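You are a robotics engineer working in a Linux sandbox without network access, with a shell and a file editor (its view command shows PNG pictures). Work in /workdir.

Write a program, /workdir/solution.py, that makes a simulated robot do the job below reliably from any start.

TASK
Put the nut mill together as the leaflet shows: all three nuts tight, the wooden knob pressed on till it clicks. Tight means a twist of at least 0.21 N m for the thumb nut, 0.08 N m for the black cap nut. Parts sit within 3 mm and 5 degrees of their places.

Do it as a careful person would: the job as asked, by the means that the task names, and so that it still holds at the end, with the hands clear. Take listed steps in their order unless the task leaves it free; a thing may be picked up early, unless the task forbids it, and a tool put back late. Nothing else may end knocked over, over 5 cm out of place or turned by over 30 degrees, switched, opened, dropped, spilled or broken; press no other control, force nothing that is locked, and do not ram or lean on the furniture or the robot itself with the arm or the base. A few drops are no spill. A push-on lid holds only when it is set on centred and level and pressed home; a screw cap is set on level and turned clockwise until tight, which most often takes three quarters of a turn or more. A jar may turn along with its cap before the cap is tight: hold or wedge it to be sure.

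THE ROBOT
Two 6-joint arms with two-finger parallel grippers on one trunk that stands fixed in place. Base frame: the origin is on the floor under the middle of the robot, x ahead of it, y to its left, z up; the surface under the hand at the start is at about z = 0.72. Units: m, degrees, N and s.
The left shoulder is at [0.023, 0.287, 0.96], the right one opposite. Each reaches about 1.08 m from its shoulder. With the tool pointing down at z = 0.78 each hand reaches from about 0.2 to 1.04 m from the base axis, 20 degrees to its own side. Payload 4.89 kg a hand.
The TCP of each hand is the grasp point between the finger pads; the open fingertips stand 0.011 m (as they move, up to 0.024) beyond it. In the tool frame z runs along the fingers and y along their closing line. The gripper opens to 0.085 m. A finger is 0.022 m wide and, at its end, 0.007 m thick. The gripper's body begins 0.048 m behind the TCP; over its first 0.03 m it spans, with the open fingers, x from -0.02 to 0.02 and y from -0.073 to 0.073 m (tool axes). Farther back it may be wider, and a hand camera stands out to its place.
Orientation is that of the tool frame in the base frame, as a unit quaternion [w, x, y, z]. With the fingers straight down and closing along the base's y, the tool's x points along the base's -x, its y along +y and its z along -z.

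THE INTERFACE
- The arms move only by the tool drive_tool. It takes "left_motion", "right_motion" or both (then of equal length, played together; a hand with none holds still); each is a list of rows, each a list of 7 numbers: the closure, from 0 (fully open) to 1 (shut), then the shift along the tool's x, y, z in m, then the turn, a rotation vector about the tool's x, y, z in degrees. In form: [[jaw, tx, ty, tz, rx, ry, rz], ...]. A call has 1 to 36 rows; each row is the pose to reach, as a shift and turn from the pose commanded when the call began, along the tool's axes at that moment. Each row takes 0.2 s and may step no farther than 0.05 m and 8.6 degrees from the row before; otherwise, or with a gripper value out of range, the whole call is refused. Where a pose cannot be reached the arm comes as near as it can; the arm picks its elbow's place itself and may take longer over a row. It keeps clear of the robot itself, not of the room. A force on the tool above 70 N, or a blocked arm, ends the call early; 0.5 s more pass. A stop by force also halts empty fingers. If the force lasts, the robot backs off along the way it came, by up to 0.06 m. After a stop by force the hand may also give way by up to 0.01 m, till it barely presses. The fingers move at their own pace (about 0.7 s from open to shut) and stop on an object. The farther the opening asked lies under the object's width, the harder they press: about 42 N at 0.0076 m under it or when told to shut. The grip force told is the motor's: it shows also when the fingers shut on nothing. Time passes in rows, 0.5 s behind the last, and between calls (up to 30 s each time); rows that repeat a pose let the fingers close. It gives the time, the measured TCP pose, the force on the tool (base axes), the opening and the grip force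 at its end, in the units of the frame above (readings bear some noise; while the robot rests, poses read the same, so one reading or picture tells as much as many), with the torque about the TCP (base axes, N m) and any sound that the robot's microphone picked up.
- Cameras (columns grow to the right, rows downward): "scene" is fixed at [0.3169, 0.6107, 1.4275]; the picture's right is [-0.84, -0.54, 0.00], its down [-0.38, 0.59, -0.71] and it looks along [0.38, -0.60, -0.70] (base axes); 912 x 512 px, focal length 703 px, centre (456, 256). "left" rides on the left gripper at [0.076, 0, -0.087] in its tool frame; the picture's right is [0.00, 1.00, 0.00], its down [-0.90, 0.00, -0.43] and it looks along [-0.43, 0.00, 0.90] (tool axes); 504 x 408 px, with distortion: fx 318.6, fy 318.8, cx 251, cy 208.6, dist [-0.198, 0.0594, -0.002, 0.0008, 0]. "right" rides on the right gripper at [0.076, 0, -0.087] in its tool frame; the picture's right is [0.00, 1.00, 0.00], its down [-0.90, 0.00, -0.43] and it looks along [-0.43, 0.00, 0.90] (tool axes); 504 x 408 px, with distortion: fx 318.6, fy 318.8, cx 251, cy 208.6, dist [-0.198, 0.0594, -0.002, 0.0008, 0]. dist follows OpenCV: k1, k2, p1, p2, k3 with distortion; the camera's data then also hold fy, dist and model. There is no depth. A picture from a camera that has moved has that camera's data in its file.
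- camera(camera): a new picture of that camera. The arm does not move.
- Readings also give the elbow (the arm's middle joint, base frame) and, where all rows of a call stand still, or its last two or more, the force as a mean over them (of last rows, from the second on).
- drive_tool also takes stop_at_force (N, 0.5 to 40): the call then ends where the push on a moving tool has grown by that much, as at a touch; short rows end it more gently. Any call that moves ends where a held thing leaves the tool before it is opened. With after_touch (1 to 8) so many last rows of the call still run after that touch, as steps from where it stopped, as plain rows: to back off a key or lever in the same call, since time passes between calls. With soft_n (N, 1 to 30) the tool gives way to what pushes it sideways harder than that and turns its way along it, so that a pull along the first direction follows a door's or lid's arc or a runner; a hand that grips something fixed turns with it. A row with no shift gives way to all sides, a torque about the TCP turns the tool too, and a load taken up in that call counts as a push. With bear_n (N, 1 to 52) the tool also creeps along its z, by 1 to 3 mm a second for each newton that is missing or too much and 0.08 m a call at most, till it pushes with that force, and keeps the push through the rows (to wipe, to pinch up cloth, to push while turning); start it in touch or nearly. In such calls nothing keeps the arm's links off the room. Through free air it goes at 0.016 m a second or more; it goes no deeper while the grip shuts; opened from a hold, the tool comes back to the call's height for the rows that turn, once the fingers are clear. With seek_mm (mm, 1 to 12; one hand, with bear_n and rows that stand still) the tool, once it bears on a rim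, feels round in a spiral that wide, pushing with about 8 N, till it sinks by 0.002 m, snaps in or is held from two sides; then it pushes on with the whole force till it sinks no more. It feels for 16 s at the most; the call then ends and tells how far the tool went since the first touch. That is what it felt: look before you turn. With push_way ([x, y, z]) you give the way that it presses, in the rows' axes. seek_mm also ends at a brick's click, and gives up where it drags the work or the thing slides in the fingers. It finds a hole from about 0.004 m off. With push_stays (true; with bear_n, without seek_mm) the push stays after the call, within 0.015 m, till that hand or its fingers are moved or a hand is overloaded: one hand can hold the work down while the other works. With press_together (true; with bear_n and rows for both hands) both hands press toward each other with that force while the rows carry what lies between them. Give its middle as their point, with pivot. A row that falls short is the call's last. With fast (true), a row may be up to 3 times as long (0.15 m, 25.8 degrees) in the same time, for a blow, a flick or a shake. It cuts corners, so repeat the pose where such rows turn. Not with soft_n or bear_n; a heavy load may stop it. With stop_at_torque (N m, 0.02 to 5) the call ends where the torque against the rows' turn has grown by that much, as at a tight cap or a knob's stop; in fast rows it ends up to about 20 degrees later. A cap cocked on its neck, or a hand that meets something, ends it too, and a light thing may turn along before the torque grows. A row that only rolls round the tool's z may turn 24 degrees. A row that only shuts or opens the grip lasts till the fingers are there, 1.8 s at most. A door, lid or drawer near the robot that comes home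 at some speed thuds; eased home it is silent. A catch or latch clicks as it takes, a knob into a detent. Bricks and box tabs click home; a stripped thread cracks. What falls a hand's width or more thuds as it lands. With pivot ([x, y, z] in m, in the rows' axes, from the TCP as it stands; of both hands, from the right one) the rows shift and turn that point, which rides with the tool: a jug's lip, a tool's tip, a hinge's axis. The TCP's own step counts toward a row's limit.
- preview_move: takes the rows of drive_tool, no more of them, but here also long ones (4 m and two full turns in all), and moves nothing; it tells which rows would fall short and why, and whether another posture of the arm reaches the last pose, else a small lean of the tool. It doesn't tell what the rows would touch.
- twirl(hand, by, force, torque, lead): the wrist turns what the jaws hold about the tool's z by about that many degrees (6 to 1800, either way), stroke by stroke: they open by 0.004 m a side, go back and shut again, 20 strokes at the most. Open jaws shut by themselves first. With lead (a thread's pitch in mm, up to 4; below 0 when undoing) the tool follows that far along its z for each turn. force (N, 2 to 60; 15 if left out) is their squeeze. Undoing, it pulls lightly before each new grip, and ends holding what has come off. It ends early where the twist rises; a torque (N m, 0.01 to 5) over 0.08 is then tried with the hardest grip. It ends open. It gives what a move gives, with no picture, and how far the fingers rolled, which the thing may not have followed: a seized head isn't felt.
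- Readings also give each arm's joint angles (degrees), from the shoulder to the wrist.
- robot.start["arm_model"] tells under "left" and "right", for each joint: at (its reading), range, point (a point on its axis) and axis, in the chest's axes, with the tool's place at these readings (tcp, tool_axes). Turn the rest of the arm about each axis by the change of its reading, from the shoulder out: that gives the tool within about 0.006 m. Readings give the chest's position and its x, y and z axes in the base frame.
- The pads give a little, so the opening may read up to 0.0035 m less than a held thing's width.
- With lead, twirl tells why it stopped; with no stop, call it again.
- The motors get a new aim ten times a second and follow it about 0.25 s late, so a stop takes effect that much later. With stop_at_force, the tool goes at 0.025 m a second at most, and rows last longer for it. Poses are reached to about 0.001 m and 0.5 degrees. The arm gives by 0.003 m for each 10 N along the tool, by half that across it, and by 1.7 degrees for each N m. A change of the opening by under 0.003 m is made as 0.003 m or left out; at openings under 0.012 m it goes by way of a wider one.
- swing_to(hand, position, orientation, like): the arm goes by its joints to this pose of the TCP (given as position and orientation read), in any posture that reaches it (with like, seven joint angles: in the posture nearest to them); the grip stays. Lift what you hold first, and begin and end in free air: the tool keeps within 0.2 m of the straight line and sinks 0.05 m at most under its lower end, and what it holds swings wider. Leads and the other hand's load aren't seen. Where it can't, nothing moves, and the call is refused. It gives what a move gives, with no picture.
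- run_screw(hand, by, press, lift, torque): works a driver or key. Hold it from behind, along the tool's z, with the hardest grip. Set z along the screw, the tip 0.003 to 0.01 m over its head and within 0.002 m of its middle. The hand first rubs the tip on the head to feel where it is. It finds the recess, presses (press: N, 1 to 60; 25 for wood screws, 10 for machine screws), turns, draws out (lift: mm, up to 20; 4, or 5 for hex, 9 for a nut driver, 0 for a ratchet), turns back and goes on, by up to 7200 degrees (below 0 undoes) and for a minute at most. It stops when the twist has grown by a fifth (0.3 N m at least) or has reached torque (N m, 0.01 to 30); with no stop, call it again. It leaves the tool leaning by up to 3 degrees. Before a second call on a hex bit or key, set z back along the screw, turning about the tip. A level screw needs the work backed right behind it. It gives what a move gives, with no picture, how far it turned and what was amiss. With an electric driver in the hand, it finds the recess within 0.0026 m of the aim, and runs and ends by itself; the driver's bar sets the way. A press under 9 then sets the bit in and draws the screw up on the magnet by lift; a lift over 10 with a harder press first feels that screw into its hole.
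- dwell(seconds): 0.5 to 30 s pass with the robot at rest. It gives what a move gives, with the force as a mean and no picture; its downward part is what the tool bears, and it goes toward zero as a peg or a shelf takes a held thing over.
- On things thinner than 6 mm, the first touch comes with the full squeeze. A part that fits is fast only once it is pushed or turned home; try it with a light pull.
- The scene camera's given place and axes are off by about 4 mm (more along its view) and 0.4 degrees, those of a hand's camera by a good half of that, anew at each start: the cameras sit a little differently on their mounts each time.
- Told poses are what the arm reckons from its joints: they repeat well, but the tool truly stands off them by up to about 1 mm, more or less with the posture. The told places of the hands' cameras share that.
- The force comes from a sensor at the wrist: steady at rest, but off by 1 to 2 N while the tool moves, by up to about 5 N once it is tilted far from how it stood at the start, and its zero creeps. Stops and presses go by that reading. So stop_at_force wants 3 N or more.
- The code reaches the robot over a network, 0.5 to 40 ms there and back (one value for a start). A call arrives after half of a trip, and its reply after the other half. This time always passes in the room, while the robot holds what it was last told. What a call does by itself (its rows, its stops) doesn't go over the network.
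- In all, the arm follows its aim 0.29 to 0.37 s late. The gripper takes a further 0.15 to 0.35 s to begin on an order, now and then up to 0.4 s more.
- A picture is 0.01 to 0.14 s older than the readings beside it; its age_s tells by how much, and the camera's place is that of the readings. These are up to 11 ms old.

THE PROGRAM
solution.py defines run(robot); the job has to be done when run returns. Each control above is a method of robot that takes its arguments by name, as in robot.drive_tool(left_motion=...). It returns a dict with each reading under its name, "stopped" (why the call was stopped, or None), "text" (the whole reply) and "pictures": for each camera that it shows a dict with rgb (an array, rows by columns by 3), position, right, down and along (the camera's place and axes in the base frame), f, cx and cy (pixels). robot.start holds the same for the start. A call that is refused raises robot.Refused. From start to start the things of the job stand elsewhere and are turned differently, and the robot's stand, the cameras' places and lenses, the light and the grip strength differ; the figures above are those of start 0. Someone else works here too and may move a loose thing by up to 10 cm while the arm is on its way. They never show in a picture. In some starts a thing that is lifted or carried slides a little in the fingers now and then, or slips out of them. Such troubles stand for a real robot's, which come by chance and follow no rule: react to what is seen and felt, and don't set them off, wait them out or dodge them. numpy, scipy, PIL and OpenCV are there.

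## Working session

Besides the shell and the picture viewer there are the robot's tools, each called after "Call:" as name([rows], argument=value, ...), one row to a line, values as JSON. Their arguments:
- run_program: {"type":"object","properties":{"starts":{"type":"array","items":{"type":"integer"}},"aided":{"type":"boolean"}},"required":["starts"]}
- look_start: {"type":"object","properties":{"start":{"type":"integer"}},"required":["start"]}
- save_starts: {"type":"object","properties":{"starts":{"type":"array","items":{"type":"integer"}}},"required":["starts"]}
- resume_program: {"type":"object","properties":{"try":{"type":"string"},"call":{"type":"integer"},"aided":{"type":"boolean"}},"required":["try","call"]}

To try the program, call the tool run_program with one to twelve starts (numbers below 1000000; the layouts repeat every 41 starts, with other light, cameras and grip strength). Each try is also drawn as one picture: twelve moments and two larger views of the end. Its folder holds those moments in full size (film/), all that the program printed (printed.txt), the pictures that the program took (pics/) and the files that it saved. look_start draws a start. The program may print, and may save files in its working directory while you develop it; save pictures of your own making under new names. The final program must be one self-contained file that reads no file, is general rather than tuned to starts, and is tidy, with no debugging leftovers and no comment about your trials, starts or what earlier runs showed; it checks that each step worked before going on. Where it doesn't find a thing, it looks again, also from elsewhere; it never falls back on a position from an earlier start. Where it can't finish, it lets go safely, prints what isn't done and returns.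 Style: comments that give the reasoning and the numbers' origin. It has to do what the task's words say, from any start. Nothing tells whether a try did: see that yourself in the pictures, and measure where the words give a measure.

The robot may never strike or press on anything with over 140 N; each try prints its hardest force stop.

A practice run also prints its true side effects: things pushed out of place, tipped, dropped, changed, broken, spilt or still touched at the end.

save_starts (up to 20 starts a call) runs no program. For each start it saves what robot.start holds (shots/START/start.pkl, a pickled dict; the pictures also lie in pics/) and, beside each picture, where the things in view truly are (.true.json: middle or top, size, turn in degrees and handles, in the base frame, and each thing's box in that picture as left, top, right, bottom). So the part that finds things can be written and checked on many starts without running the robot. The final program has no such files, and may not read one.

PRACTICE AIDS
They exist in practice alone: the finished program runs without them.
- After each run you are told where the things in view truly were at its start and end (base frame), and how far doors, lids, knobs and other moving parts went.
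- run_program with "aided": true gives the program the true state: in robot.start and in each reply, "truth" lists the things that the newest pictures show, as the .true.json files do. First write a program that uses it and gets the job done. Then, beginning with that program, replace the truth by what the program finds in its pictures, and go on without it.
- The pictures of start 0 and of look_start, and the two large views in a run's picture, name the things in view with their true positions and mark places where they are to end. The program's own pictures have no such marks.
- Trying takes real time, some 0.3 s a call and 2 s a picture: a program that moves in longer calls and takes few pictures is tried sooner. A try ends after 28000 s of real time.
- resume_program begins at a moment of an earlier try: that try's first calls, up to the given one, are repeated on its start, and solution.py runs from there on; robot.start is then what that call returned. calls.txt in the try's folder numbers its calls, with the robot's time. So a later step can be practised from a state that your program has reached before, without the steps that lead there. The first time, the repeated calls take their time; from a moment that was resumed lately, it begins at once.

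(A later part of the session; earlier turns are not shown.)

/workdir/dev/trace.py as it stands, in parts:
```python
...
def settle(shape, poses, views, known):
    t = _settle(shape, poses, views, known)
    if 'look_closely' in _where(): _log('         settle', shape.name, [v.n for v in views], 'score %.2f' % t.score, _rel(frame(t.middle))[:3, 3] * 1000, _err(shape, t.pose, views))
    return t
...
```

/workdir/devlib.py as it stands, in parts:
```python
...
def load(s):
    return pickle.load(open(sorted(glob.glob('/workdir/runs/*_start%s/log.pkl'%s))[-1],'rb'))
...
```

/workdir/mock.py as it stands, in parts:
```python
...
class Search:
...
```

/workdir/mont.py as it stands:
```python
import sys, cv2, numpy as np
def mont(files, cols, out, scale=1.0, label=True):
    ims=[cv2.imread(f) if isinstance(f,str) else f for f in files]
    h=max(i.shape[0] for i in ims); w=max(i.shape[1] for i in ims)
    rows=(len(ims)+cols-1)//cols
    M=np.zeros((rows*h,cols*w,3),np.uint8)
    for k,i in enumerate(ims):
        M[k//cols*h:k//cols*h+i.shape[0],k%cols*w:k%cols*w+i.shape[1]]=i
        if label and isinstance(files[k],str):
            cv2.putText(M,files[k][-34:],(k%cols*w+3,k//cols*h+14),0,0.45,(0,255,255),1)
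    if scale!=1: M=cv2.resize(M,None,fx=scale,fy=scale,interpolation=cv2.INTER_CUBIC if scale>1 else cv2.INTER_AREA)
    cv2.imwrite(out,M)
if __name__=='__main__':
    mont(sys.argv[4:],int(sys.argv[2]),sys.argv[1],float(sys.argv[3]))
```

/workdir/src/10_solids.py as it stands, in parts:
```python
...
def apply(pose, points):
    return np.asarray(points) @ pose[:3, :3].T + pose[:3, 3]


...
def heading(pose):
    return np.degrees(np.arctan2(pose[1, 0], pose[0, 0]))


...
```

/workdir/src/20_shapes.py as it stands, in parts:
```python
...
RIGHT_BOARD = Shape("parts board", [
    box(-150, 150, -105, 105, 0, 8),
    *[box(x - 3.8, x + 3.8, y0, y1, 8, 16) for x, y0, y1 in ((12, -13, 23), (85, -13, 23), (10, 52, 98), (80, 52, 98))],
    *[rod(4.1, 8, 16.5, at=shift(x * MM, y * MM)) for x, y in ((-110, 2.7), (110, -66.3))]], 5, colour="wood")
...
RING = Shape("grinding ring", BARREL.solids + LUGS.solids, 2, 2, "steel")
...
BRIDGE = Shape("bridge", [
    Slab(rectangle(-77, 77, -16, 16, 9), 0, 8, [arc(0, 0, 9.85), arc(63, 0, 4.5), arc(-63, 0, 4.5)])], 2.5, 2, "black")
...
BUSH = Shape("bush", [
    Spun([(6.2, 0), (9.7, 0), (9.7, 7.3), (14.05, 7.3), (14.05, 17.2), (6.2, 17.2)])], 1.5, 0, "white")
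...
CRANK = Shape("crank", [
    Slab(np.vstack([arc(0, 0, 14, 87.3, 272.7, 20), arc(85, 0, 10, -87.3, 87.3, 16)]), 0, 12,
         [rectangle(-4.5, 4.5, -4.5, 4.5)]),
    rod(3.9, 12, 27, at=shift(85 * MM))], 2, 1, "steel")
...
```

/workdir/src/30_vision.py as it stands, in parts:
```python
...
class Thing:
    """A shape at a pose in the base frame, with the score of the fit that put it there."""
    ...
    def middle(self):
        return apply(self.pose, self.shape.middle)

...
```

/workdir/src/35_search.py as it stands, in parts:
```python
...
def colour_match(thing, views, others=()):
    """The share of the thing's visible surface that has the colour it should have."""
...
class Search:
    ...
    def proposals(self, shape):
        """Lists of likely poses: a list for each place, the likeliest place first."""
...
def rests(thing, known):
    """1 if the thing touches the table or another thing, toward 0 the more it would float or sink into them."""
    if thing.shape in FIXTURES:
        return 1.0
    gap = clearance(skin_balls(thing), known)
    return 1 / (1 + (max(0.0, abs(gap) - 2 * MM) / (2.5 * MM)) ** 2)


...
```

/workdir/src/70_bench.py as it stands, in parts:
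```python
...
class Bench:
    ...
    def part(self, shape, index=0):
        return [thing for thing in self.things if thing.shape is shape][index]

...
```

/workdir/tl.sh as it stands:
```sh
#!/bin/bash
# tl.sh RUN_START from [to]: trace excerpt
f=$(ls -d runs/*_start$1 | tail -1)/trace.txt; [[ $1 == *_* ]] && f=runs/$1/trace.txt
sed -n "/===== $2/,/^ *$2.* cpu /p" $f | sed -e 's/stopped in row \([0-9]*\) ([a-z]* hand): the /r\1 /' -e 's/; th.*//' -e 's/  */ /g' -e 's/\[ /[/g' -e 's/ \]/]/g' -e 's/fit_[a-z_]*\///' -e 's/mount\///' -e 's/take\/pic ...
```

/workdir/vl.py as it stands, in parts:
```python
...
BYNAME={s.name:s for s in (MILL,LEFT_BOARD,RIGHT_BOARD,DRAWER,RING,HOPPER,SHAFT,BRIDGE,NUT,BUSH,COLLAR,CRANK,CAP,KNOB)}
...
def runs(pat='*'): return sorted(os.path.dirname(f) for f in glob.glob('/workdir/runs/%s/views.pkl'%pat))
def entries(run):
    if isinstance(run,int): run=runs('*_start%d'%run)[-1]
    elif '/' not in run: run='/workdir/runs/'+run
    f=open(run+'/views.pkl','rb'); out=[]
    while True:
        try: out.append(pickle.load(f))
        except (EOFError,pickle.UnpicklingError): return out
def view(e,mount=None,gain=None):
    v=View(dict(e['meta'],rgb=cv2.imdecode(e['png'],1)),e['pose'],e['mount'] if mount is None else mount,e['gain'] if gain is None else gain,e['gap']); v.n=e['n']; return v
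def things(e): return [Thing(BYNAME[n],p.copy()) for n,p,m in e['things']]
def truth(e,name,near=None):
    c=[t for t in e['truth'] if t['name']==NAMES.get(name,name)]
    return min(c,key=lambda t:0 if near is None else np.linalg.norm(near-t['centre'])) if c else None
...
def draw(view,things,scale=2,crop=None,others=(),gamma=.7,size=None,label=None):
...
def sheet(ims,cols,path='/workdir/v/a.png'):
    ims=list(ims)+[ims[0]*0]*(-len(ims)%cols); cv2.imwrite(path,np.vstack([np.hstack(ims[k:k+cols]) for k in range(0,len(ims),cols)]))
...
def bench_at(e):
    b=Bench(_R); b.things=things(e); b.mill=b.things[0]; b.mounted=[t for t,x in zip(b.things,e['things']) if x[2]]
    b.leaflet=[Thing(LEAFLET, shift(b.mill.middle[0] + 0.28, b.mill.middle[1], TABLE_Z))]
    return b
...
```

```bash
cd /workdir && ./tl.sh 89 "grinding ring" 210 | grep -av "closely\|look_at" | cut -c1-200 | head -70
```

```text
===== grinding ring
 settle grinding ring [32, 33] score 0.44 [-144.9 362.2 18.5] ERR [1. -0. -0.7] tilt 15/15
 best ring's lugs face_ring [32, 33] score 0.38 moved [-0. -0. -0.] 0.0d 
 PLAN grinding ring right cost 1.3/0.8 width 58 lean 15 -> 0 grip [0. 0. 30.7]
 324.3 l [-380.9 510.4 281.6] off [-0.3 -0.1 -0.4] 0.2d F [-0.4 -0.4 0.] Mz 0.00 gap 85.3 pick/go/park/go 
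 329.9 r [-165.6 360.4 94.7] off [-0.2 -0.2 0.2] 0.2d F [0. 0.6 -0.1] Mz -0.01 gap 70.0 pick/go 
 fit grinding ring pick [34] score 0.48 moved [0. 0.5 0.] 0.0d ERR [1. 0.5 -0.7] tilt 15/15
 333.4 r [-149.5 362.4 36.3] off [0.3 -0. -0.3] 0.1d F [-0.2 0.8 0.4] Mz -0.03 gap 70.0 pick/close_in 
 335.2 r [-149.5 362.7 37.2] off [0.4 0.3 0.6] 0.1d F [-1.1 -0.1 0.9] Mz -0.01 gap 57.5 pick/set_jaws 
 load grinding ring 35 score 0.35 moved [-0.4 0.2 0.1] ERR [1.4 0.8 -0.7] tilt 15/15
 342.1 r [-0.2 -1.2 146.9] off [-0.6 -1.1 -0.4] 0.3d F [0.5 -0.1 -0.8] Mz 0.00 gap 57.3 insert/carry/go 
 reload grinding ring 36 score 0.42/0.45 moved [-0.1 0.2 -0.3] 0.0d ERR [0.3 0.5 0.2] tilt 0/0
 fit mill body refit_mill [36] score 0.50 moved [-0.1 -0. 0.4] 0.0d ERR [-0.1 0.3 -0.] tilt 0/0
 346.8 r [-0.2 -0.3 118.4] off [-0.5 0.1 9.4] 0.2d F [0.3 -0.3 1.1] Mz 0.07 gap 57.3 insert/slide STOP r14 force on the tool 
 354.2 r [0.3 -1.8 117.7] off [0.4 -1.5 -0.7] 1.6d F [0.7 0.3 1.5] Mz -0.01 gap 56.0 insert/slide/press STOP stopped in row 3 (right hand): it sank and bears again, or is held from two sides
 356.0 r [0.7 -0.2 143.9] off [0.4 0. -0.5] 0.3d F [-1. -0.1 -1.3] Mz -0.03 gap 56.0 insert/slide 
 357.3 r [0.7 -0.4 146.5] off [0.4 -0.2 -0.5] 0.3d F [0.3 -0.6 -1.2] Mz -0.03 gap 56.0 insert/carry/go 
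 reload grinding ring 37 score 0.08/0.42 moved [-0.5 0.1 -2.4] 1.7d ERR [-0.4 0.5 1.6] tilt 2/1
 fit mill body refit_mill [37] score 0.50 moved [-0.1 -0.1 0.1] 0.0d ERR [-0.2 0.2 0.1] tilt 0/0
 361.9 r [-0.5 -1.1 117.4] off [-0.1 -0.1 10.8] 0.2d F [1. -0.1 0.7] Mz 0.00 gap 56.0 insert/slide STOP r15 force on the tool 
 367.6 r [-1.2 -1.7 116.7] off [-0.8 -0.5 -0.7] 0.9d F [0.5 1. 0.1] Mz -0.02 gap 56.0 insert/slide/press STOP stopped in row 3 (right hand): it sank and bears again, or is held from two sides
 369.4 r [-0.6 -1.3 141.6] off [-0.3 -0.3 -0.4] 0.2d F [0.8 0.2 -1.8] Mz -0.04 gap 56.0 insert/slide 
 370.6 r [-0.7 -1. 144.2] off [-0.4 -0. -0.4] 0.2d F [0.5 -0.1 -1.5] Mz -0.03 gap 56.0 insert/carry/go 
 reload grinding ring 38 score 0.29/0.42 moved [0.2 -0. -0.8] 2.0d ERR [-0.7 0.2 1.2] tilt 2/2
 fit mill body refit_mill [38] score 0.51 moved [-0. 0.2 -0.1] 0.1d ERR [-0.2 0.4 0.] tilt 0/0
 374.8 r [-0.6 -1.3 117.3] off [0.1 -0.2 11.6] 0.2d F [0.5 0.3 -1.2] Mz -0.02 gap 56.0 insert/slide STOP r13 force on the tool 
 379.4 r [-1.3 -2. 116.3] off [-0.7 -0.6 -1.] 1.6d F [0.9 0.7 -1.3] Mz -0.03 gap 56.0 insert/slide/press STOP stopped in row 3 (right hand): it sank and bears again, or is held from two sides
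 381.0 r [-0.5 -1.4 138.] off [0.2 -0.3 -0.5] 0.3d F [0. -0.4 -1.8] Mz -0.01 gap 56.0 insert/slide 
TROUBLE the grinding ring doesn't go in insert
 387.1 r [-149.7 361.3 57.5] off [0.5 0.2 -0.4] 0.1d F [0.8 0.2 -1.9] Mz -0.02 gap 56.0 recover/put_down/carry/go 
 389.8 r [-149.9 361.1 34.3] off [0.3 -0.1 4.4] 0.1d F [0.6 0.7 -0.5] Mz -0.02 gap 56.0 recover/put_down STOP r10 force on the tool 
 391.0 r [-149.9 361.1 34.3] off [0. 0. 0.] 0.0d F [1.1 0.5 -0.5] Mz -0.02 gap 70.5 recover/put_down/let_go/set_jaws 
 392.5 r [-169.1 357.7 91.5] off [-0.6 -0.4 0.3] 0.0d F [0.7 -0.1 -0.7] Mz -0.01 gap 70.5 recover/put_down/let_go/back_off 
 393.9 r [-187.5 354.9 148.] off [-0.1 -0.2 -0.4] 0.0d F [1.2 0.3 -0.9] Mz -0.02 gap 70.5 recover/back_off 
 fit mill body refit_mill [39] score 0.52 moved [0.1 -0.6 -0.] 0.0d ERR [-0.1 -0.2 0.] tilt 0/0
 settle grinding ring [40, 41] score 0.45 [-144.2 362.5 18.4] ERR [1. -0.3 -0.4] tilt 15/15
 best ring's lugs face_ring [40, 41] score 0.46 moved [-0. -0. -0.] 0.0d 
 PLAN grinding ring right cost 1.3/0.8 width 58 lean 15 -> 0 grip [0. 0. 30.7]
 415.1 l [-381. 510.9 281.6] off [0.1 0.1 0.] 0.1d F [-0.1 -0.3 -0.5] Mz 0.00 gap 85.3 pick/go/park/go 
 420.5 r [-164.2 359.9 92.9] off [0.5 -0.8 -1.5] 0.6d F [0.2 0. -0.2] Mz -0.01 gap 70.5 pick/go 
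 fit grinding ring pick [42] score 0.48 moved [-0. 0.8 0.] 0.0d ERR [1. 0.5 -0.3] tilt 15/15
 423.7 r [-148.5 362.6 35.4] off [0.6 -0.3 -1.] 0.2d F [-0.1 -0.1 0.2] Mz 0.00 gap 70.5 pick/close_in 
 425.5 r [-148.7 362.5 35.5] off [0.4 -0.3 -0.9] 0.2d F [-0.2 0.2 0.1] Mz 0.00 gap 57.5 pick/set_jaws 
 load grinding ring 43 score 0.35 moved [-0.5 -0.2 0.1] ERR [1.5 0.4 -0.3] tilt 15/15
 432.3 r [0.7 -0.6 144.6] off [0.9 -0.4 -1.2] 0.2d F [0.3 0.5 -0.4] Mz -0.02 gap 57.5 insert/carry/go 
 reload grinding ring 44 score 0.38/0.44 moved [0.2 0.2 -0.4] 0.0d ERR [0.5 0.7 -0.1] tilt 0/1
 fit mill body refit_mill [44] score 0.50 moved [-0. 0.5 0.2] 0.0d ERR [-0.1 0.3 0.2] tilt 0/0
 437.3 r [1. -0.5 111.] off [0.9 -0.2 3.5] 0.3d F [-0.2 -0.3 0.7] Mz -0.03 gap 57.5 insert/slide STOP r15 force on the tool 
 438.7 r [1. -0.5 111.] off [-0. -0. -0.] 0.0d F [-0.3 -0.1 0.] Mz -0.03 gap 69.5 let_go/set_jaws 
 440.1 r [0.3 -0.7 171.1] off [-0.7 0.1 0.1] 0.0d F [-0.4 -0.8 0.6] Mz -0.04 gap 69.5 let_go/back_off 
 fit mill body refit_mill [45] score 0.56 moved [-0.1 -0.1 -0.] 0.0d ERR [-0.1 0.2 0.1] tilt 0/0
 fit grinding ring height_above [45] score 0.52 moved [0.1 0.1 -0.] 0.7d ERR [-0.1 0.2 0.8] tilt 1/0
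 grinding ring cpu 21 rss 303 mounts 
```

```bash
cd /workdir && grep -a "face_ring" runs/021*/trace.txt | sed 's/  */ /g' | cut -c6-; cat > t47.py <<'EOF'
from vl import *
for r in runs('021*'):
    E=entries(r)
    for k,e in enumerate(E):
        if e['load'] and e['load'][0]=='grinding ring' and e['where'].endswith('insert'):
            t=truth(e,'grinding ring'); v=view(e); P=v.tool@e['load'][1]; m=truth(e,'mill body')
            print(r[-8:],e['n'],'believed',round(heading(P),1),'truth',t and t['yaw'],'err %.1f'%(((heading(P)-t['yaw'])+90)%180-90) if t else '', 'mill',m and m['yaw'],round(heading(e['things'][0][1]),1))
ims=[]
for s,n in ((89,32),(89,33),(89,36),(89,38),(89,44),(89,45)):
    E=entries(s); e=E[n]; v=view(e); T=[Thing(BYNAME[e['load'][0]],v.tool@e['load'][1])] if e['load'] else [t for t in things(E[n+1 if n>40 else 34]) if t.shape is RING]
    ims.append(draw(v,T,scale=2.5,crop=260,label='%d %d'%(s,n)))
sheet(ims,3)
EOF
python t47.py
```

```text
021_start104/trace.txt: best ring's lugs face_ring [27, 28] score 0.40 moved [-0. -0. -0.] 0.0d 
021_start111/trace.txt: best ring's lugs face_ring [117, 118] score 0.16 moved [0. 0. 0.] 98.2d 
021_start111/trace.txt: best ring's lugs face_ring [125, 126] score 0.08 moved [ 0. -0. -0.] 129.5d 
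021_start111/trace.txt: best ring's lugs face_ring [133, 134] score 0.12 moved [ 0. -0. -0.] 0.2d 
021_start111/trace.txt: best ring's lugs face_ring [141, 142] score 0.30 moved [-0. -0. -0.] 0.0d 
021_start120/trace.txt: best ring's lugs face_ring [27, 28] score 0.42 moved [ 0. 0. -0.] 180.0d 
021_start121/trace.txt: best ring's lugs face_ring [23, 24] score 0.48 moved [-0. -0. 0.] 0.0d 
021_start82/trace.txt: best ring's lugs face_ring [23, 24] score 0.36 moved [ 0. -0. -0.] 0.0d 
021_start85/trace.txt: best ring's lugs face_ring [28, 29] score 0.49 moved [ 0. 0. -0.] 0.0d 
021_start88/trace.txt: best ring's lugs face_ring [32, 33] score 0.42 moved [-0. 0. -0.] 0.0d 
021_start89/trace.txt: best ring's lugs face_ring [32, 33] score 0.38 moved [-0. -0. -0.] 0.0d 
021_start89/trace.txt: best ring's lugs face_ring [40, 41] score 0.46 moved [-0. -0. -0.] 0.0d 
021_start92/trace.txt: best ring's lugs face_ring [23, 24] score 0.40 moved [-0. 0. -0.] 0.0d 
021_start96/trace.txt: best ring's lugs face_ring [23, 24] score 0.42 moved [ 0. -0. -0.] 180.0d 
start104 31 believed 177.8 truth -3.0 err 0.8 mill -2.0 -1.9
start111 145 believed -19.8 truth -20.0 err 0.2 mill 160.0 160.1
start120 31 believed -177.4 truth 1.0 err 1.6 mill 3.0 2.9
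start121 27 believed -164.5 truth 16.0 err -0.5 mill -165.0 -164.6
_start82 27 believed 89.3 truth 89.0 err 0.3 mill -91.0 -90.9
_start85 32 believed 90.5 truth 93.0 err -2.5 mill -90.0 -89.9
_start88 36 believed -171.2 truth -171.0 err -0.2 mill 9.0 8.6
_start89 36 believed 174.1 truth 171.0 err 3.1 mill -6.0 -5.7
_start89 37 believed 174.2 truth 166.0 err 8.2 mill -6.0 -5.8
_start89 38 believed 174.2 truth 166.0 err 8.2 mill -6.0 -5.7
_start89 44 believed 174.1 truth 174.0 err 0.1 mill -6.0 -5.8
_start92 27 believed -94.0 truth 86.0 err 0.0 mill -94.0 -93.9
_start96 27 believed 95.4 truth 95.0 err 0.4 mill -85.0 -84.8Traceback (most recent call last):
  File "/workdir/t47.py", line 11, in <module>
    ims.append(draw(v,T,scale=2.5,crop=260,label='%d %d'%(s,n)))
               ~~~~^^^^^^^^^^^^^^^^^^^^^^^^^^^^^^^^^^^^^^^^^^^^
  File "/workdir/vl.py", line 32, in draw
    im=cv2.copyMakeBorder(im,h,h,h,h,0); c=np.clip(c,0,view.size*scale); im=im[c[1]:c[1]+2*h,c[0]:c[0]+2*h]
                                                                            ~~^^^^^^^^^^^^^^^^^^^^^^^^^^^^^
TypeError: slice indices must be integers or None or have an __index__ method
```

View /workdir/v/a.png

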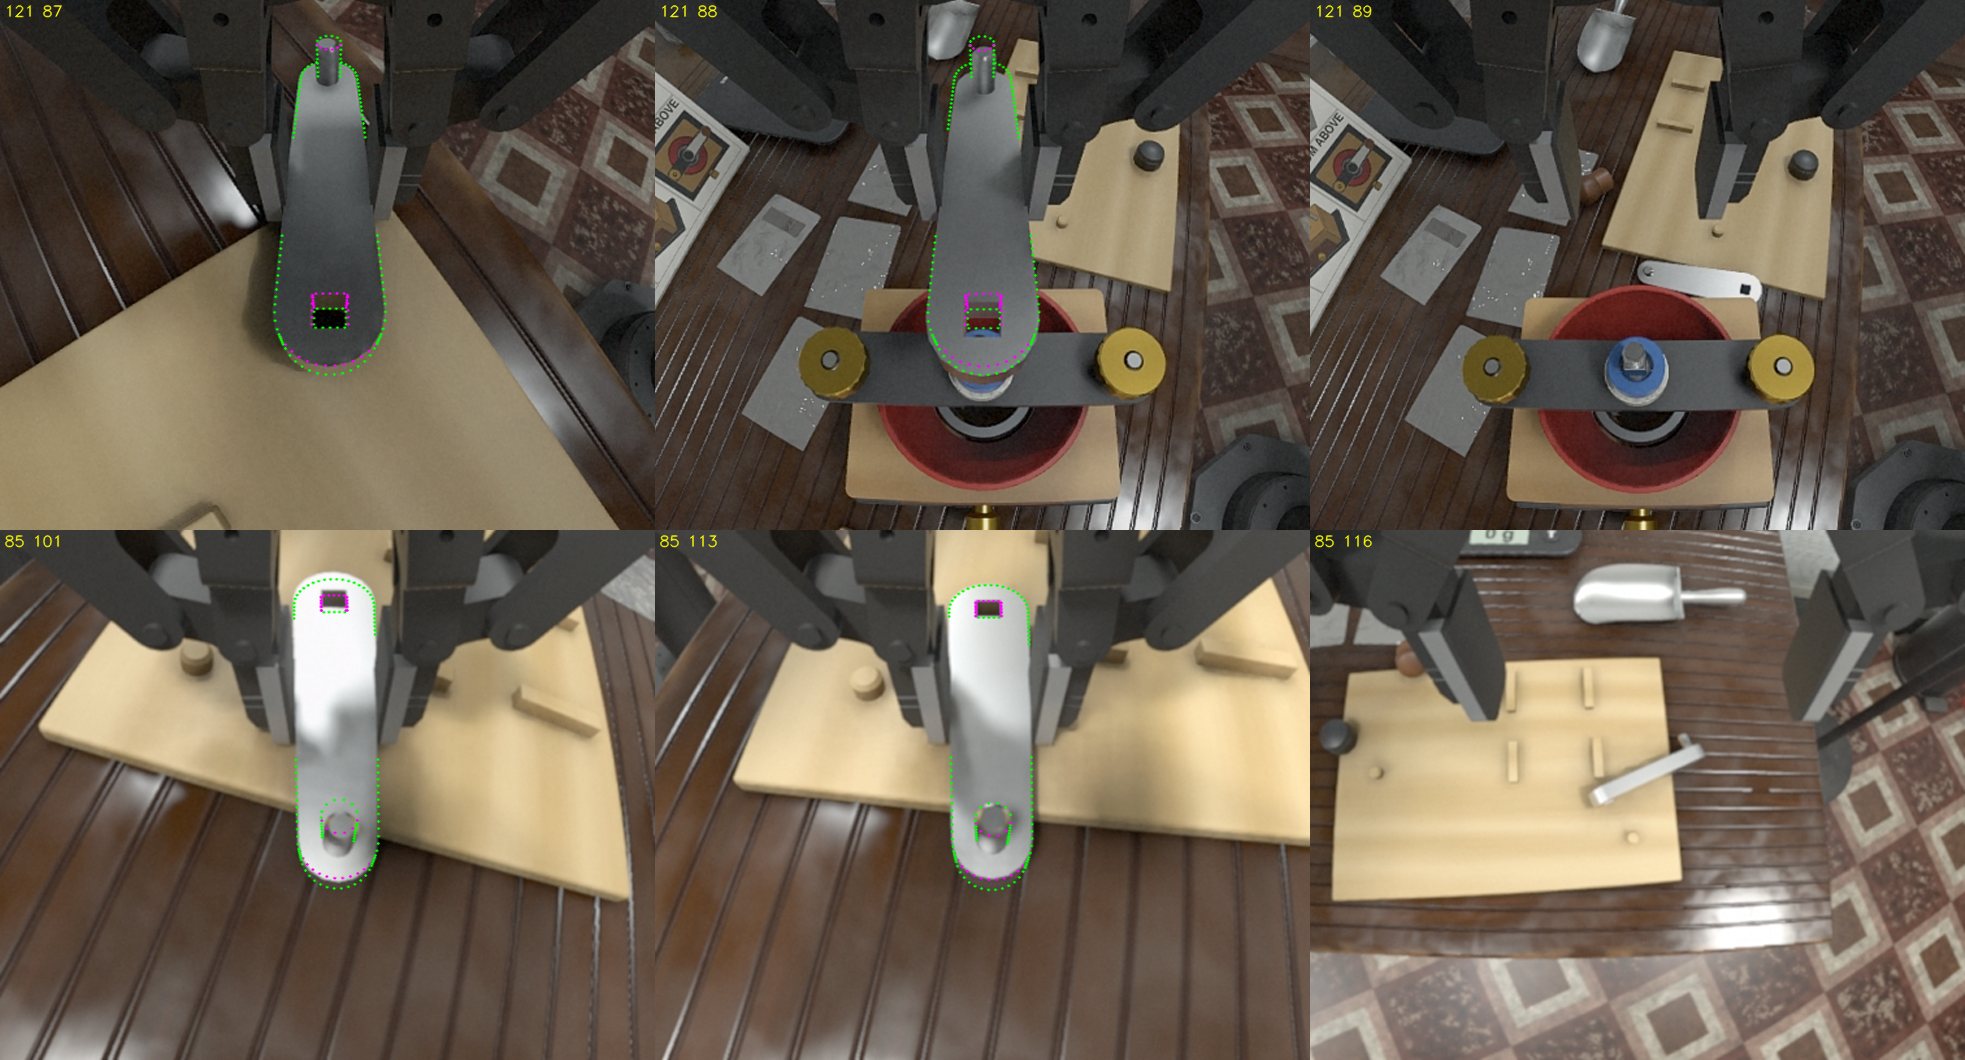

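```bash
cd /workdir && sed -i 's/c=np.clip(c,0,view.size\*scale);/c=np.clip(c,0,view.size*scale).astype(int);/' vl.py && grep -a "found" runs/021_start104/trace.txt | sed 's/  */ /g' | head -15; cat > t48.py <<'EOF'
from vl import *
ims=[]
for s,n in ((111,11),(111,12),(111,17),(111,18),(104,3),(104,4),(104,5),(104,6)):
    E=entries(s); e=E[n]; g=E[20]['gain'] if s==111 else E[81]['gain']
    v=view(e,gain=g); print(s,n,e['side'],e['where'],g*100)
    ims.append(cv2.rotate(v.rgb[...,::-1].copy(),cv2.ROTATE_180))
    m=v.materials; key='brown' if s==111 else 'white'
    ims.append(cv2.rotate(np.dstack([m['steel'],m[key],m['wood']]),cv2.ROTATE_180))
sheet(ims,4)
EOF
python t48.py
```

```text
 found mill body score 0.52 [883.1 -76.5 804. ] yaw -2 ERR [ 1.1 -0.5 -1. ] tilt 0/0
 found parts board score 0.42 [ 869.6 -388.9 725.3] yaw -100 ERR [ 0.6 -0.9 -2.7] tilt 0/0
 found bridge score 0.66 [ 931.6 -445.2 739.2] yaw 80 ERR [ 0.6 -0.2 -0.8] tilt 0/0
 found crank score 0.60 [ 866.4 -428.7 749.1] yaw -100 ERR [0.4 0.3 0.1] tilt 0/0
 found bush score 0.25 [1059.9 -518.5 736.3] yaw 1 ERR [ 333.9 -126.5 7.3] tilt 133/180
 found collar score 0.71 [ 801.4 -460.1 733.8] yaw -8 ERR [-0.6 -0.1 -0.2] tilt 0/0
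 found thumb nut score 0.66 [ 771.1 -241.5 727.4] yaw 2 ERR [0.1 0.5 0.4] tilt 0/0
 found thumb nut score 0.52 [ 769. -511. 735.6] yaw 138 ERR [-0. 0. 0.6] tilt 0/0
 found cap nut score 0.48 [ 819.7 -382. 739.4] yaw -12 ERR [-0.3 -0. 1.4] tilt 0/0
 found knob score 0.64 [ 938.5 -290.7 741.6] yaw 162 ERR [ 0.5 0.3 -0.4] tilt 84/85
 found hopper board score 0.51 [842.6 185.3 728.6] yaw -94 ERR [-1.4 0.3 -2.4] tilt 0/0
 found hopper score 0.50 [923.3 338. 754.3] yaw 97 ERR [-0.7 0. 1.3] tilt 13/13
 found drawer score 0.49 [836.8 99.8 751.2] yaw -94 ERR [-0.2 -0.2 0.2] tilt 0/0
 found grinding ring score 0.50 [782.2 289.6 740.6] yaw -4 ERR [-0.8 -0.4 0.6] tilt 0/0
 found grinding shaft score 0.40 [971.6 164.8 732.9] yaw 114 ERR [-0.4 -0.2 1.9] tilt 95/96
111 11 left survey/survey_side/overview/look_at [144.2 160.8 141.3]
111 12 left survey/survey_side/overview/look_at [144.2 160.8 141.3]
111 17 left fit_drawer/insert_drawer/locate/look_closely/close_views/look_at [144.2 160.8 141.3]
111 18 left fit_drawer/insert_drawer/locate/look_closely/close_views/look_at [144.2 160.8 141.3]
104 3 right survey/survey_side/overview/look_at [100.7 100.   97.8]
104 4 right survey/survey_side/overview/look_at [100.7 100.   97.8]
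104 5 right survey/survey_side/overview/look_at [100.7 100.   97.8]
104 6 right survey/survey_side/overview/look_at [100.7 100.   97.8]
```

View /workdir/v/a.png

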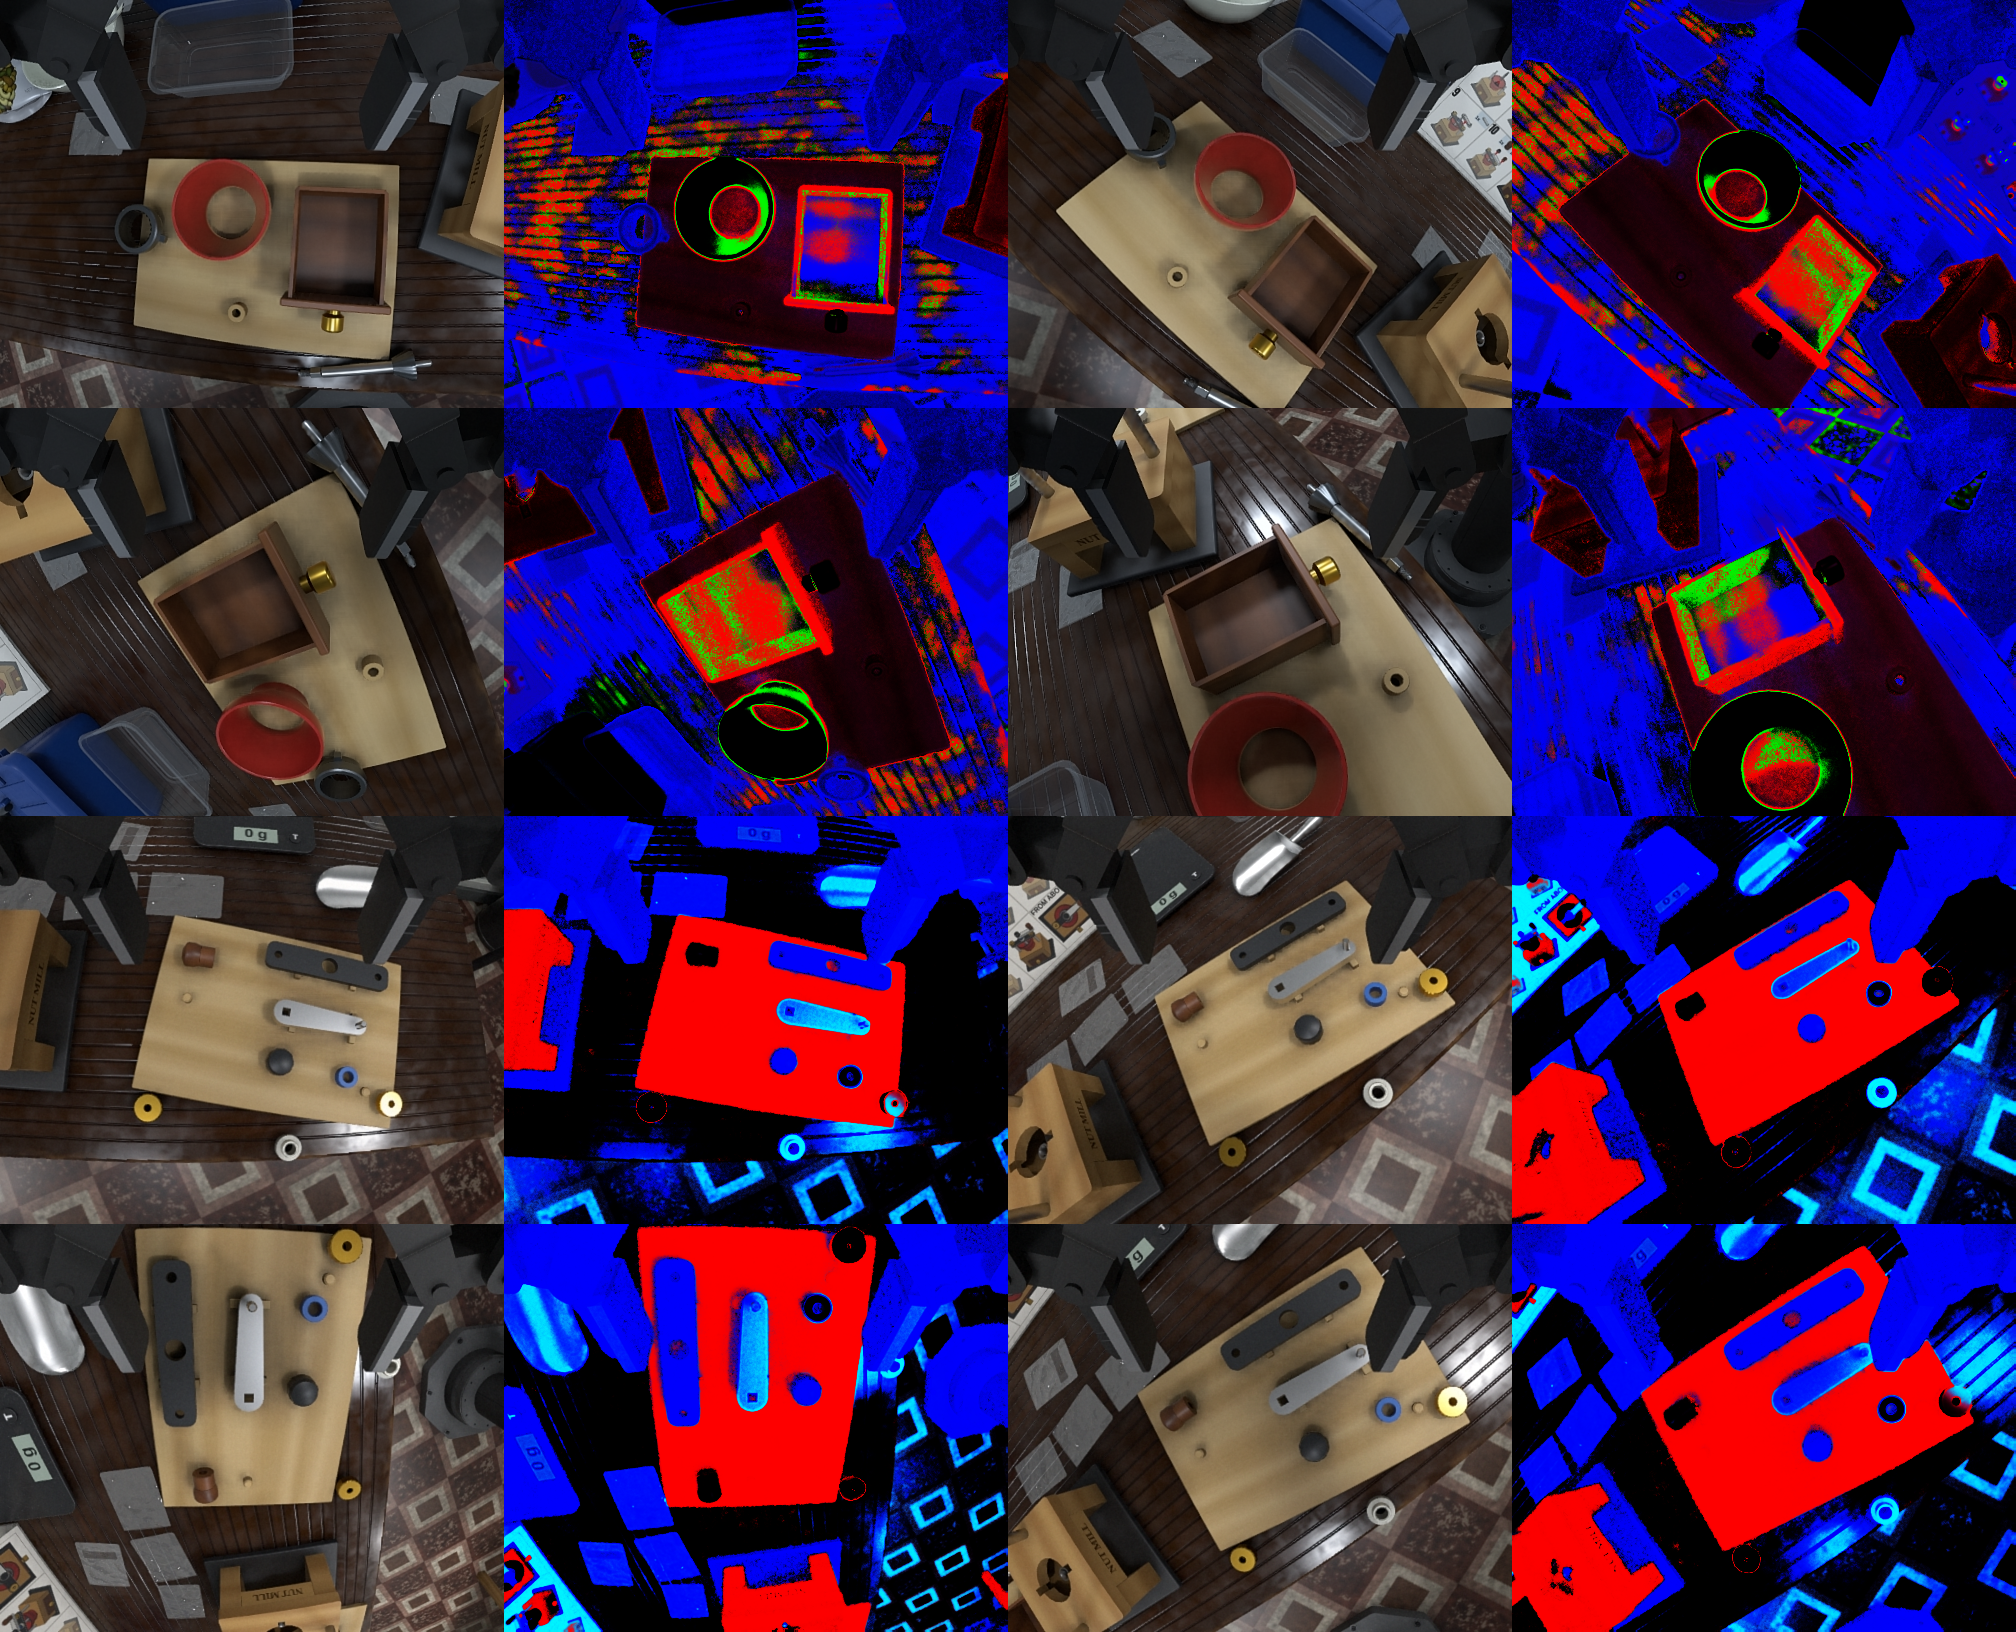

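```bash
cd /workdir && cat > t49.py <<'EOF'
import json,glob,numpy as np
rows={}
for s in range(41):
    T={}
    for f in glob.glob('shots/%d/pics/*.true.json'%s):
        d=json.load(open(f)); d=d if isinstance(d,list) else d.get('things',d)
        for t in d: T.setdefault((t['name'],tuple(np.round(t['centre'][:2],2))),t)
    B={n:t for (n,_),t in T.items() if 'board' in n or n=='mill body'}
    for (n,_),t in T.items():
        side='hopper board' if n in('catch drawer','grinding ring','red hopper','grinding shaft') else 'mill parts board'
        if side in B and 'board' not in n and n!='mill body':
            rows.setdefault(n,[]).append(np.r_[np.subtract(t['centre'],B[side]['centre'])[:2],t['centre'][0]-B['mill body']['centre'][0]])
for n,r in rows.items():
    r=np.array(r); print('%-22s n %2d  dx %.3f..%.3f dy %.3f..%.3f  dx mill %.3f..%.3f'%(n,len(r),r[:,0].min(),r[:,0].max(),r[:,1].min(),r[:,1].max(),r[:,2].min(),r[:,2].max()))
EOF
python t49.py; cat > t50.py <<'EOF'
from vl import *
E=entries(104); e=E[20]; b=bench_at(e); R=[x for x in E if x['side']=='right'][-1]
views=[view(x,R['mount'],R['gain']) for x in E[3:9]]
board=b.part(RIGHT_BOARD); known=[b.mill,board,b.part(BRIDGE),b.part(CRANK)]
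S=Search(views,board.middle[:2]-(0.2,0.22),board.middle[:2]+(0.2,0.22),known)
for poses in itertools.islice(S.proposals(BUSH),10):
    c=time.process_time(); t=settle(BUSH,poses,views,known); print(apply(poses[0],BUSH.middle)*1000,'%.2f'%t.score,t.middle*1000,t.axis,'col %.2f rests %.2f'%(colour_match(t,views),rests(t,known)),'%.1fs'%(time.process_time()-c))
EOF
python t50.py
```

```text
catch drawer           n 35  dx -0.067..0.104 dy -0.098..-0.037  dx mill -0.101..0.134
grinding ring          n 35  dx -0.121..0.116 dy -0.108..0.158  dx mill -0.158..0.114
red hopper             n 35  dx -0.068..0.111 dy -0.088..0.161  dx mill -0.083..0.140
grinding shaft         n 35  dx -0.122..0.157 dy -0.165..0.093  dx mill -0.191..0.163
black bridge           n 36  dx 0.062..0.079 dy -0.057..-0.032  dx mill -0.018..0.130
white bush             n 36  dx -0.143..0.127 dy -0.168..0.152  dx mill -0.177..0.110
blue collar            n 36  dx -0.129..0.096 dy -0.165..0.161  dx mill -0.200..0.110
mill crank             n 36  dx -0.114..0.013 dy -0.164..0.117  dx mill -0.137..0.049
thumb nut              n 72  dx -0.121..0.099 dy -0.165..0.160  dx mill -0.185..0.113
black cap nut          n 36  dx -0.134..0.113 dy -0.162..0.160  dx mill -0.175..0.124
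wooden knob            n 36  dx -0.097..0.133 dy -0.169..0.202  dx mill -0.096..0.172
small zip bag          n 11  dx 0.159..0.191 dy 0.076..0.327  dx mill 0.103..0.224
flour scoop            n  4  dx 0.181..0.219 dy -0.174..-0.161  dx mill 0.153..0.223
clear tub              n  1  dx 0.256..0.256 dy 0.594..0.594  dx mill 0.239..0.239
[ 725.  -391.8  732.8] 0.11 [ 725.9 -392.   721.3] [0. 0. 1.] col 0.80 rests 0.18 1.6s
[1052.6 -458.   735.6] 0.16 [1054.6 -455.4  737.7] [-0.8 -0.2 -0.5] col 0.71 rests 1.00 1.1s
[1054.2 -478.6  736.8] 0.18 [1054.  -478.2  733.6] [ 0.7 -0.   0.7] col 0.78 rests 1.00 1.0s
[1056.8 -519.6  735.9] 0.25 [1060.4 -521.   736.2] [-0.7 -0.1 -0.7] col 0.79 rests 1.00 1.0s
[1044.6 -456.   744.7] 0.17 [1058.6 -454.   733.4] [-0.8 -0.4 -0.5] col 0.64 rests 0.88 1.0s
[1050.6 -500.   741.3] 0.19 [1055.4 -508.2  731.5] [0.8 0.1 0.6] col 0.81 rests 1.00 1.1s
[1048.6 -465.2  742.7] 0.21 [1051.3 -457.2  734.8] [0.7 0.4 0.5] col 0.73 rests 0.99 1.2s
[1057.6 -529.2  736.2] 0.25 [1057.5 -522.9  732.8] [ 0.7 -0.   0.8] col 0.82 rests 1.00 1.3s
[1040.2 -506.   748.7] 0.05 [1050.2 -506.4  738.3] [ 0.7 -0.   0.7] col 0.81 rests 0.27 1.3s
[1048.6 -514.2  743.6] 0.24 [1060.7 -517.2  735.2] [-0.7 -0.1 -0.7] col 0.80 rests 1.00 1.1s
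```

```bash
cd /workdir && grep -a "settle\|found" runs/02[01]*/trace.txt | grep -v "^runs/020" | python -c "
import sys,re,collections,numpy as np
D=collections.defaultdict(lambda:([],[]))
for l in sys.stdin:
    if 'start111' in l: continue
    m=re.search(r'(settle|found) (.*?) (\[\d.*?\] )?score ([\d.]+).*ERR \[(.*?)\]',l)
    if m: D[m[1],m[2]][int(np.linalg.norm([float(x) for x in m[5].split()])>6)].append(float(m[4]))
for k in sorted(D): print(k,'true',sorted(D[k][0])[:7],'... false',sorted(D[k][1])[::-1][:6])
"
```

```text
('found', 'bridge') true [0.57, 0.57, 0.58, 0.58, 0.63, 0.63, 0.63] ... false []
('found', 'bush') true [0.48, 0.5, 0.52, 0.56, 0.64, 0.65, 0.65] ... false [0.34, 0.25, 0.19]
('found', 'cap nut') true [0.41, 0.41, 0.46, 0.48, 0.48, 0.48, 0.49] ... false []
('found', 'collar') true [0.66, 0.67, 0.67, 0.69, 0.69, 0.71, 0.71] ... false []
('found', 'crank') true [0.51, 0.52, 0.53, 0.56, 0.57, 0.57, 0.57] ... false [0.26, 0.26, 0.19, 0.15]
('found', 'drawer') true [0.49, 0.49, 0.52, 0.53, 0.54, 0.55, 0.55] ... false []
('found', 'grinding ring') true [0.4, 0.44, 0.44, 0.45, 0.47, 0.48, 0.5] ... false []
('found', 'grinding shaft') true [0.32, 0.33, 0.35, 0.37, 0.39, 0.39, 0.4] ... false []
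('found', 'hopper') true [0.44, 0.45, 0.48, 0.49, 0.5, 0.52, 0.53] ... false []
('found', 'hopper board') true [0.29, 0.32, 0.33, 0.34, 0.35, 0.35, 0.37] ... false []
('found', 'knob') true [0.49, 0.5, 0.53, 0.54, 0.57, 0.62, 0.62] ... false []
('found', 'mill body') true [0.45, 0.51, 0.52, 0.55, 0.55, 0.55, 0.56] ... false []
('found', 'parts board') true [0.24, 0.27, 0.27, 0.31, 0.31, 0.39, 0.4] ... false []
('found', 'thumb nut') true [0.17, 0.25, 0.45, 0.47, 0.5, 0.52, 0.52] ... false []
('settle', 'bridge') true [0.51, 0.53, 0.58, 0.6, 0.6, 0.61, 0.61] ... false []
('settle', 'bush') true [0.47, 0.47, 0.47, 0.48, 0.49, 0.49, 0.5] ... false [0.19, 0.1, 0.09, 0.09]
('settle', 'cap nut') true [0.39, 0.39, 0.44, 0.44, 0.44, 0.44, 0.46] ... false []
('settle', 'collar') true [0.59, 0.59, 0.62, 0.62, 0.62, 0.62, 0.63] ... false []
('settle', 'crank') true [0.46, 0.52, 0.53, 0.54, 0.55, 0.55, 0.56] ... false [0.23, 0.19, 0.19, 0.15, 0.13, 0.12]
('settle', 'drawer') true [0.48, 0.48, 0.48, 0.5, 0.5, 0.5, 0.51] ... false []
('settle', 'grinding ring') true [0.44, 0.45, 0.49, 0.5, 0.5, 0.5, 0.52] ... false []
('settle', 'grinding shaft') true [0.33, 0.33, 0.37, 0.37, 0.37, 0.38, 0.39] ... false []
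('settle', 'hopper') true [0.4, 0.42, 0.42, 0.44, 0.44, 0.45, 0.45] ... false []
('settle', 'knob') true [0.46, 0.46, 0.47, 0.47, 0.49, 0.5, 0.55] ... false []
('settle', 'thumb nut') true [0.17, 0.17, 0.17, 0.17, 0.24, 0.25, 0.25] ... false [0.49, 0.49, 0.12]
```

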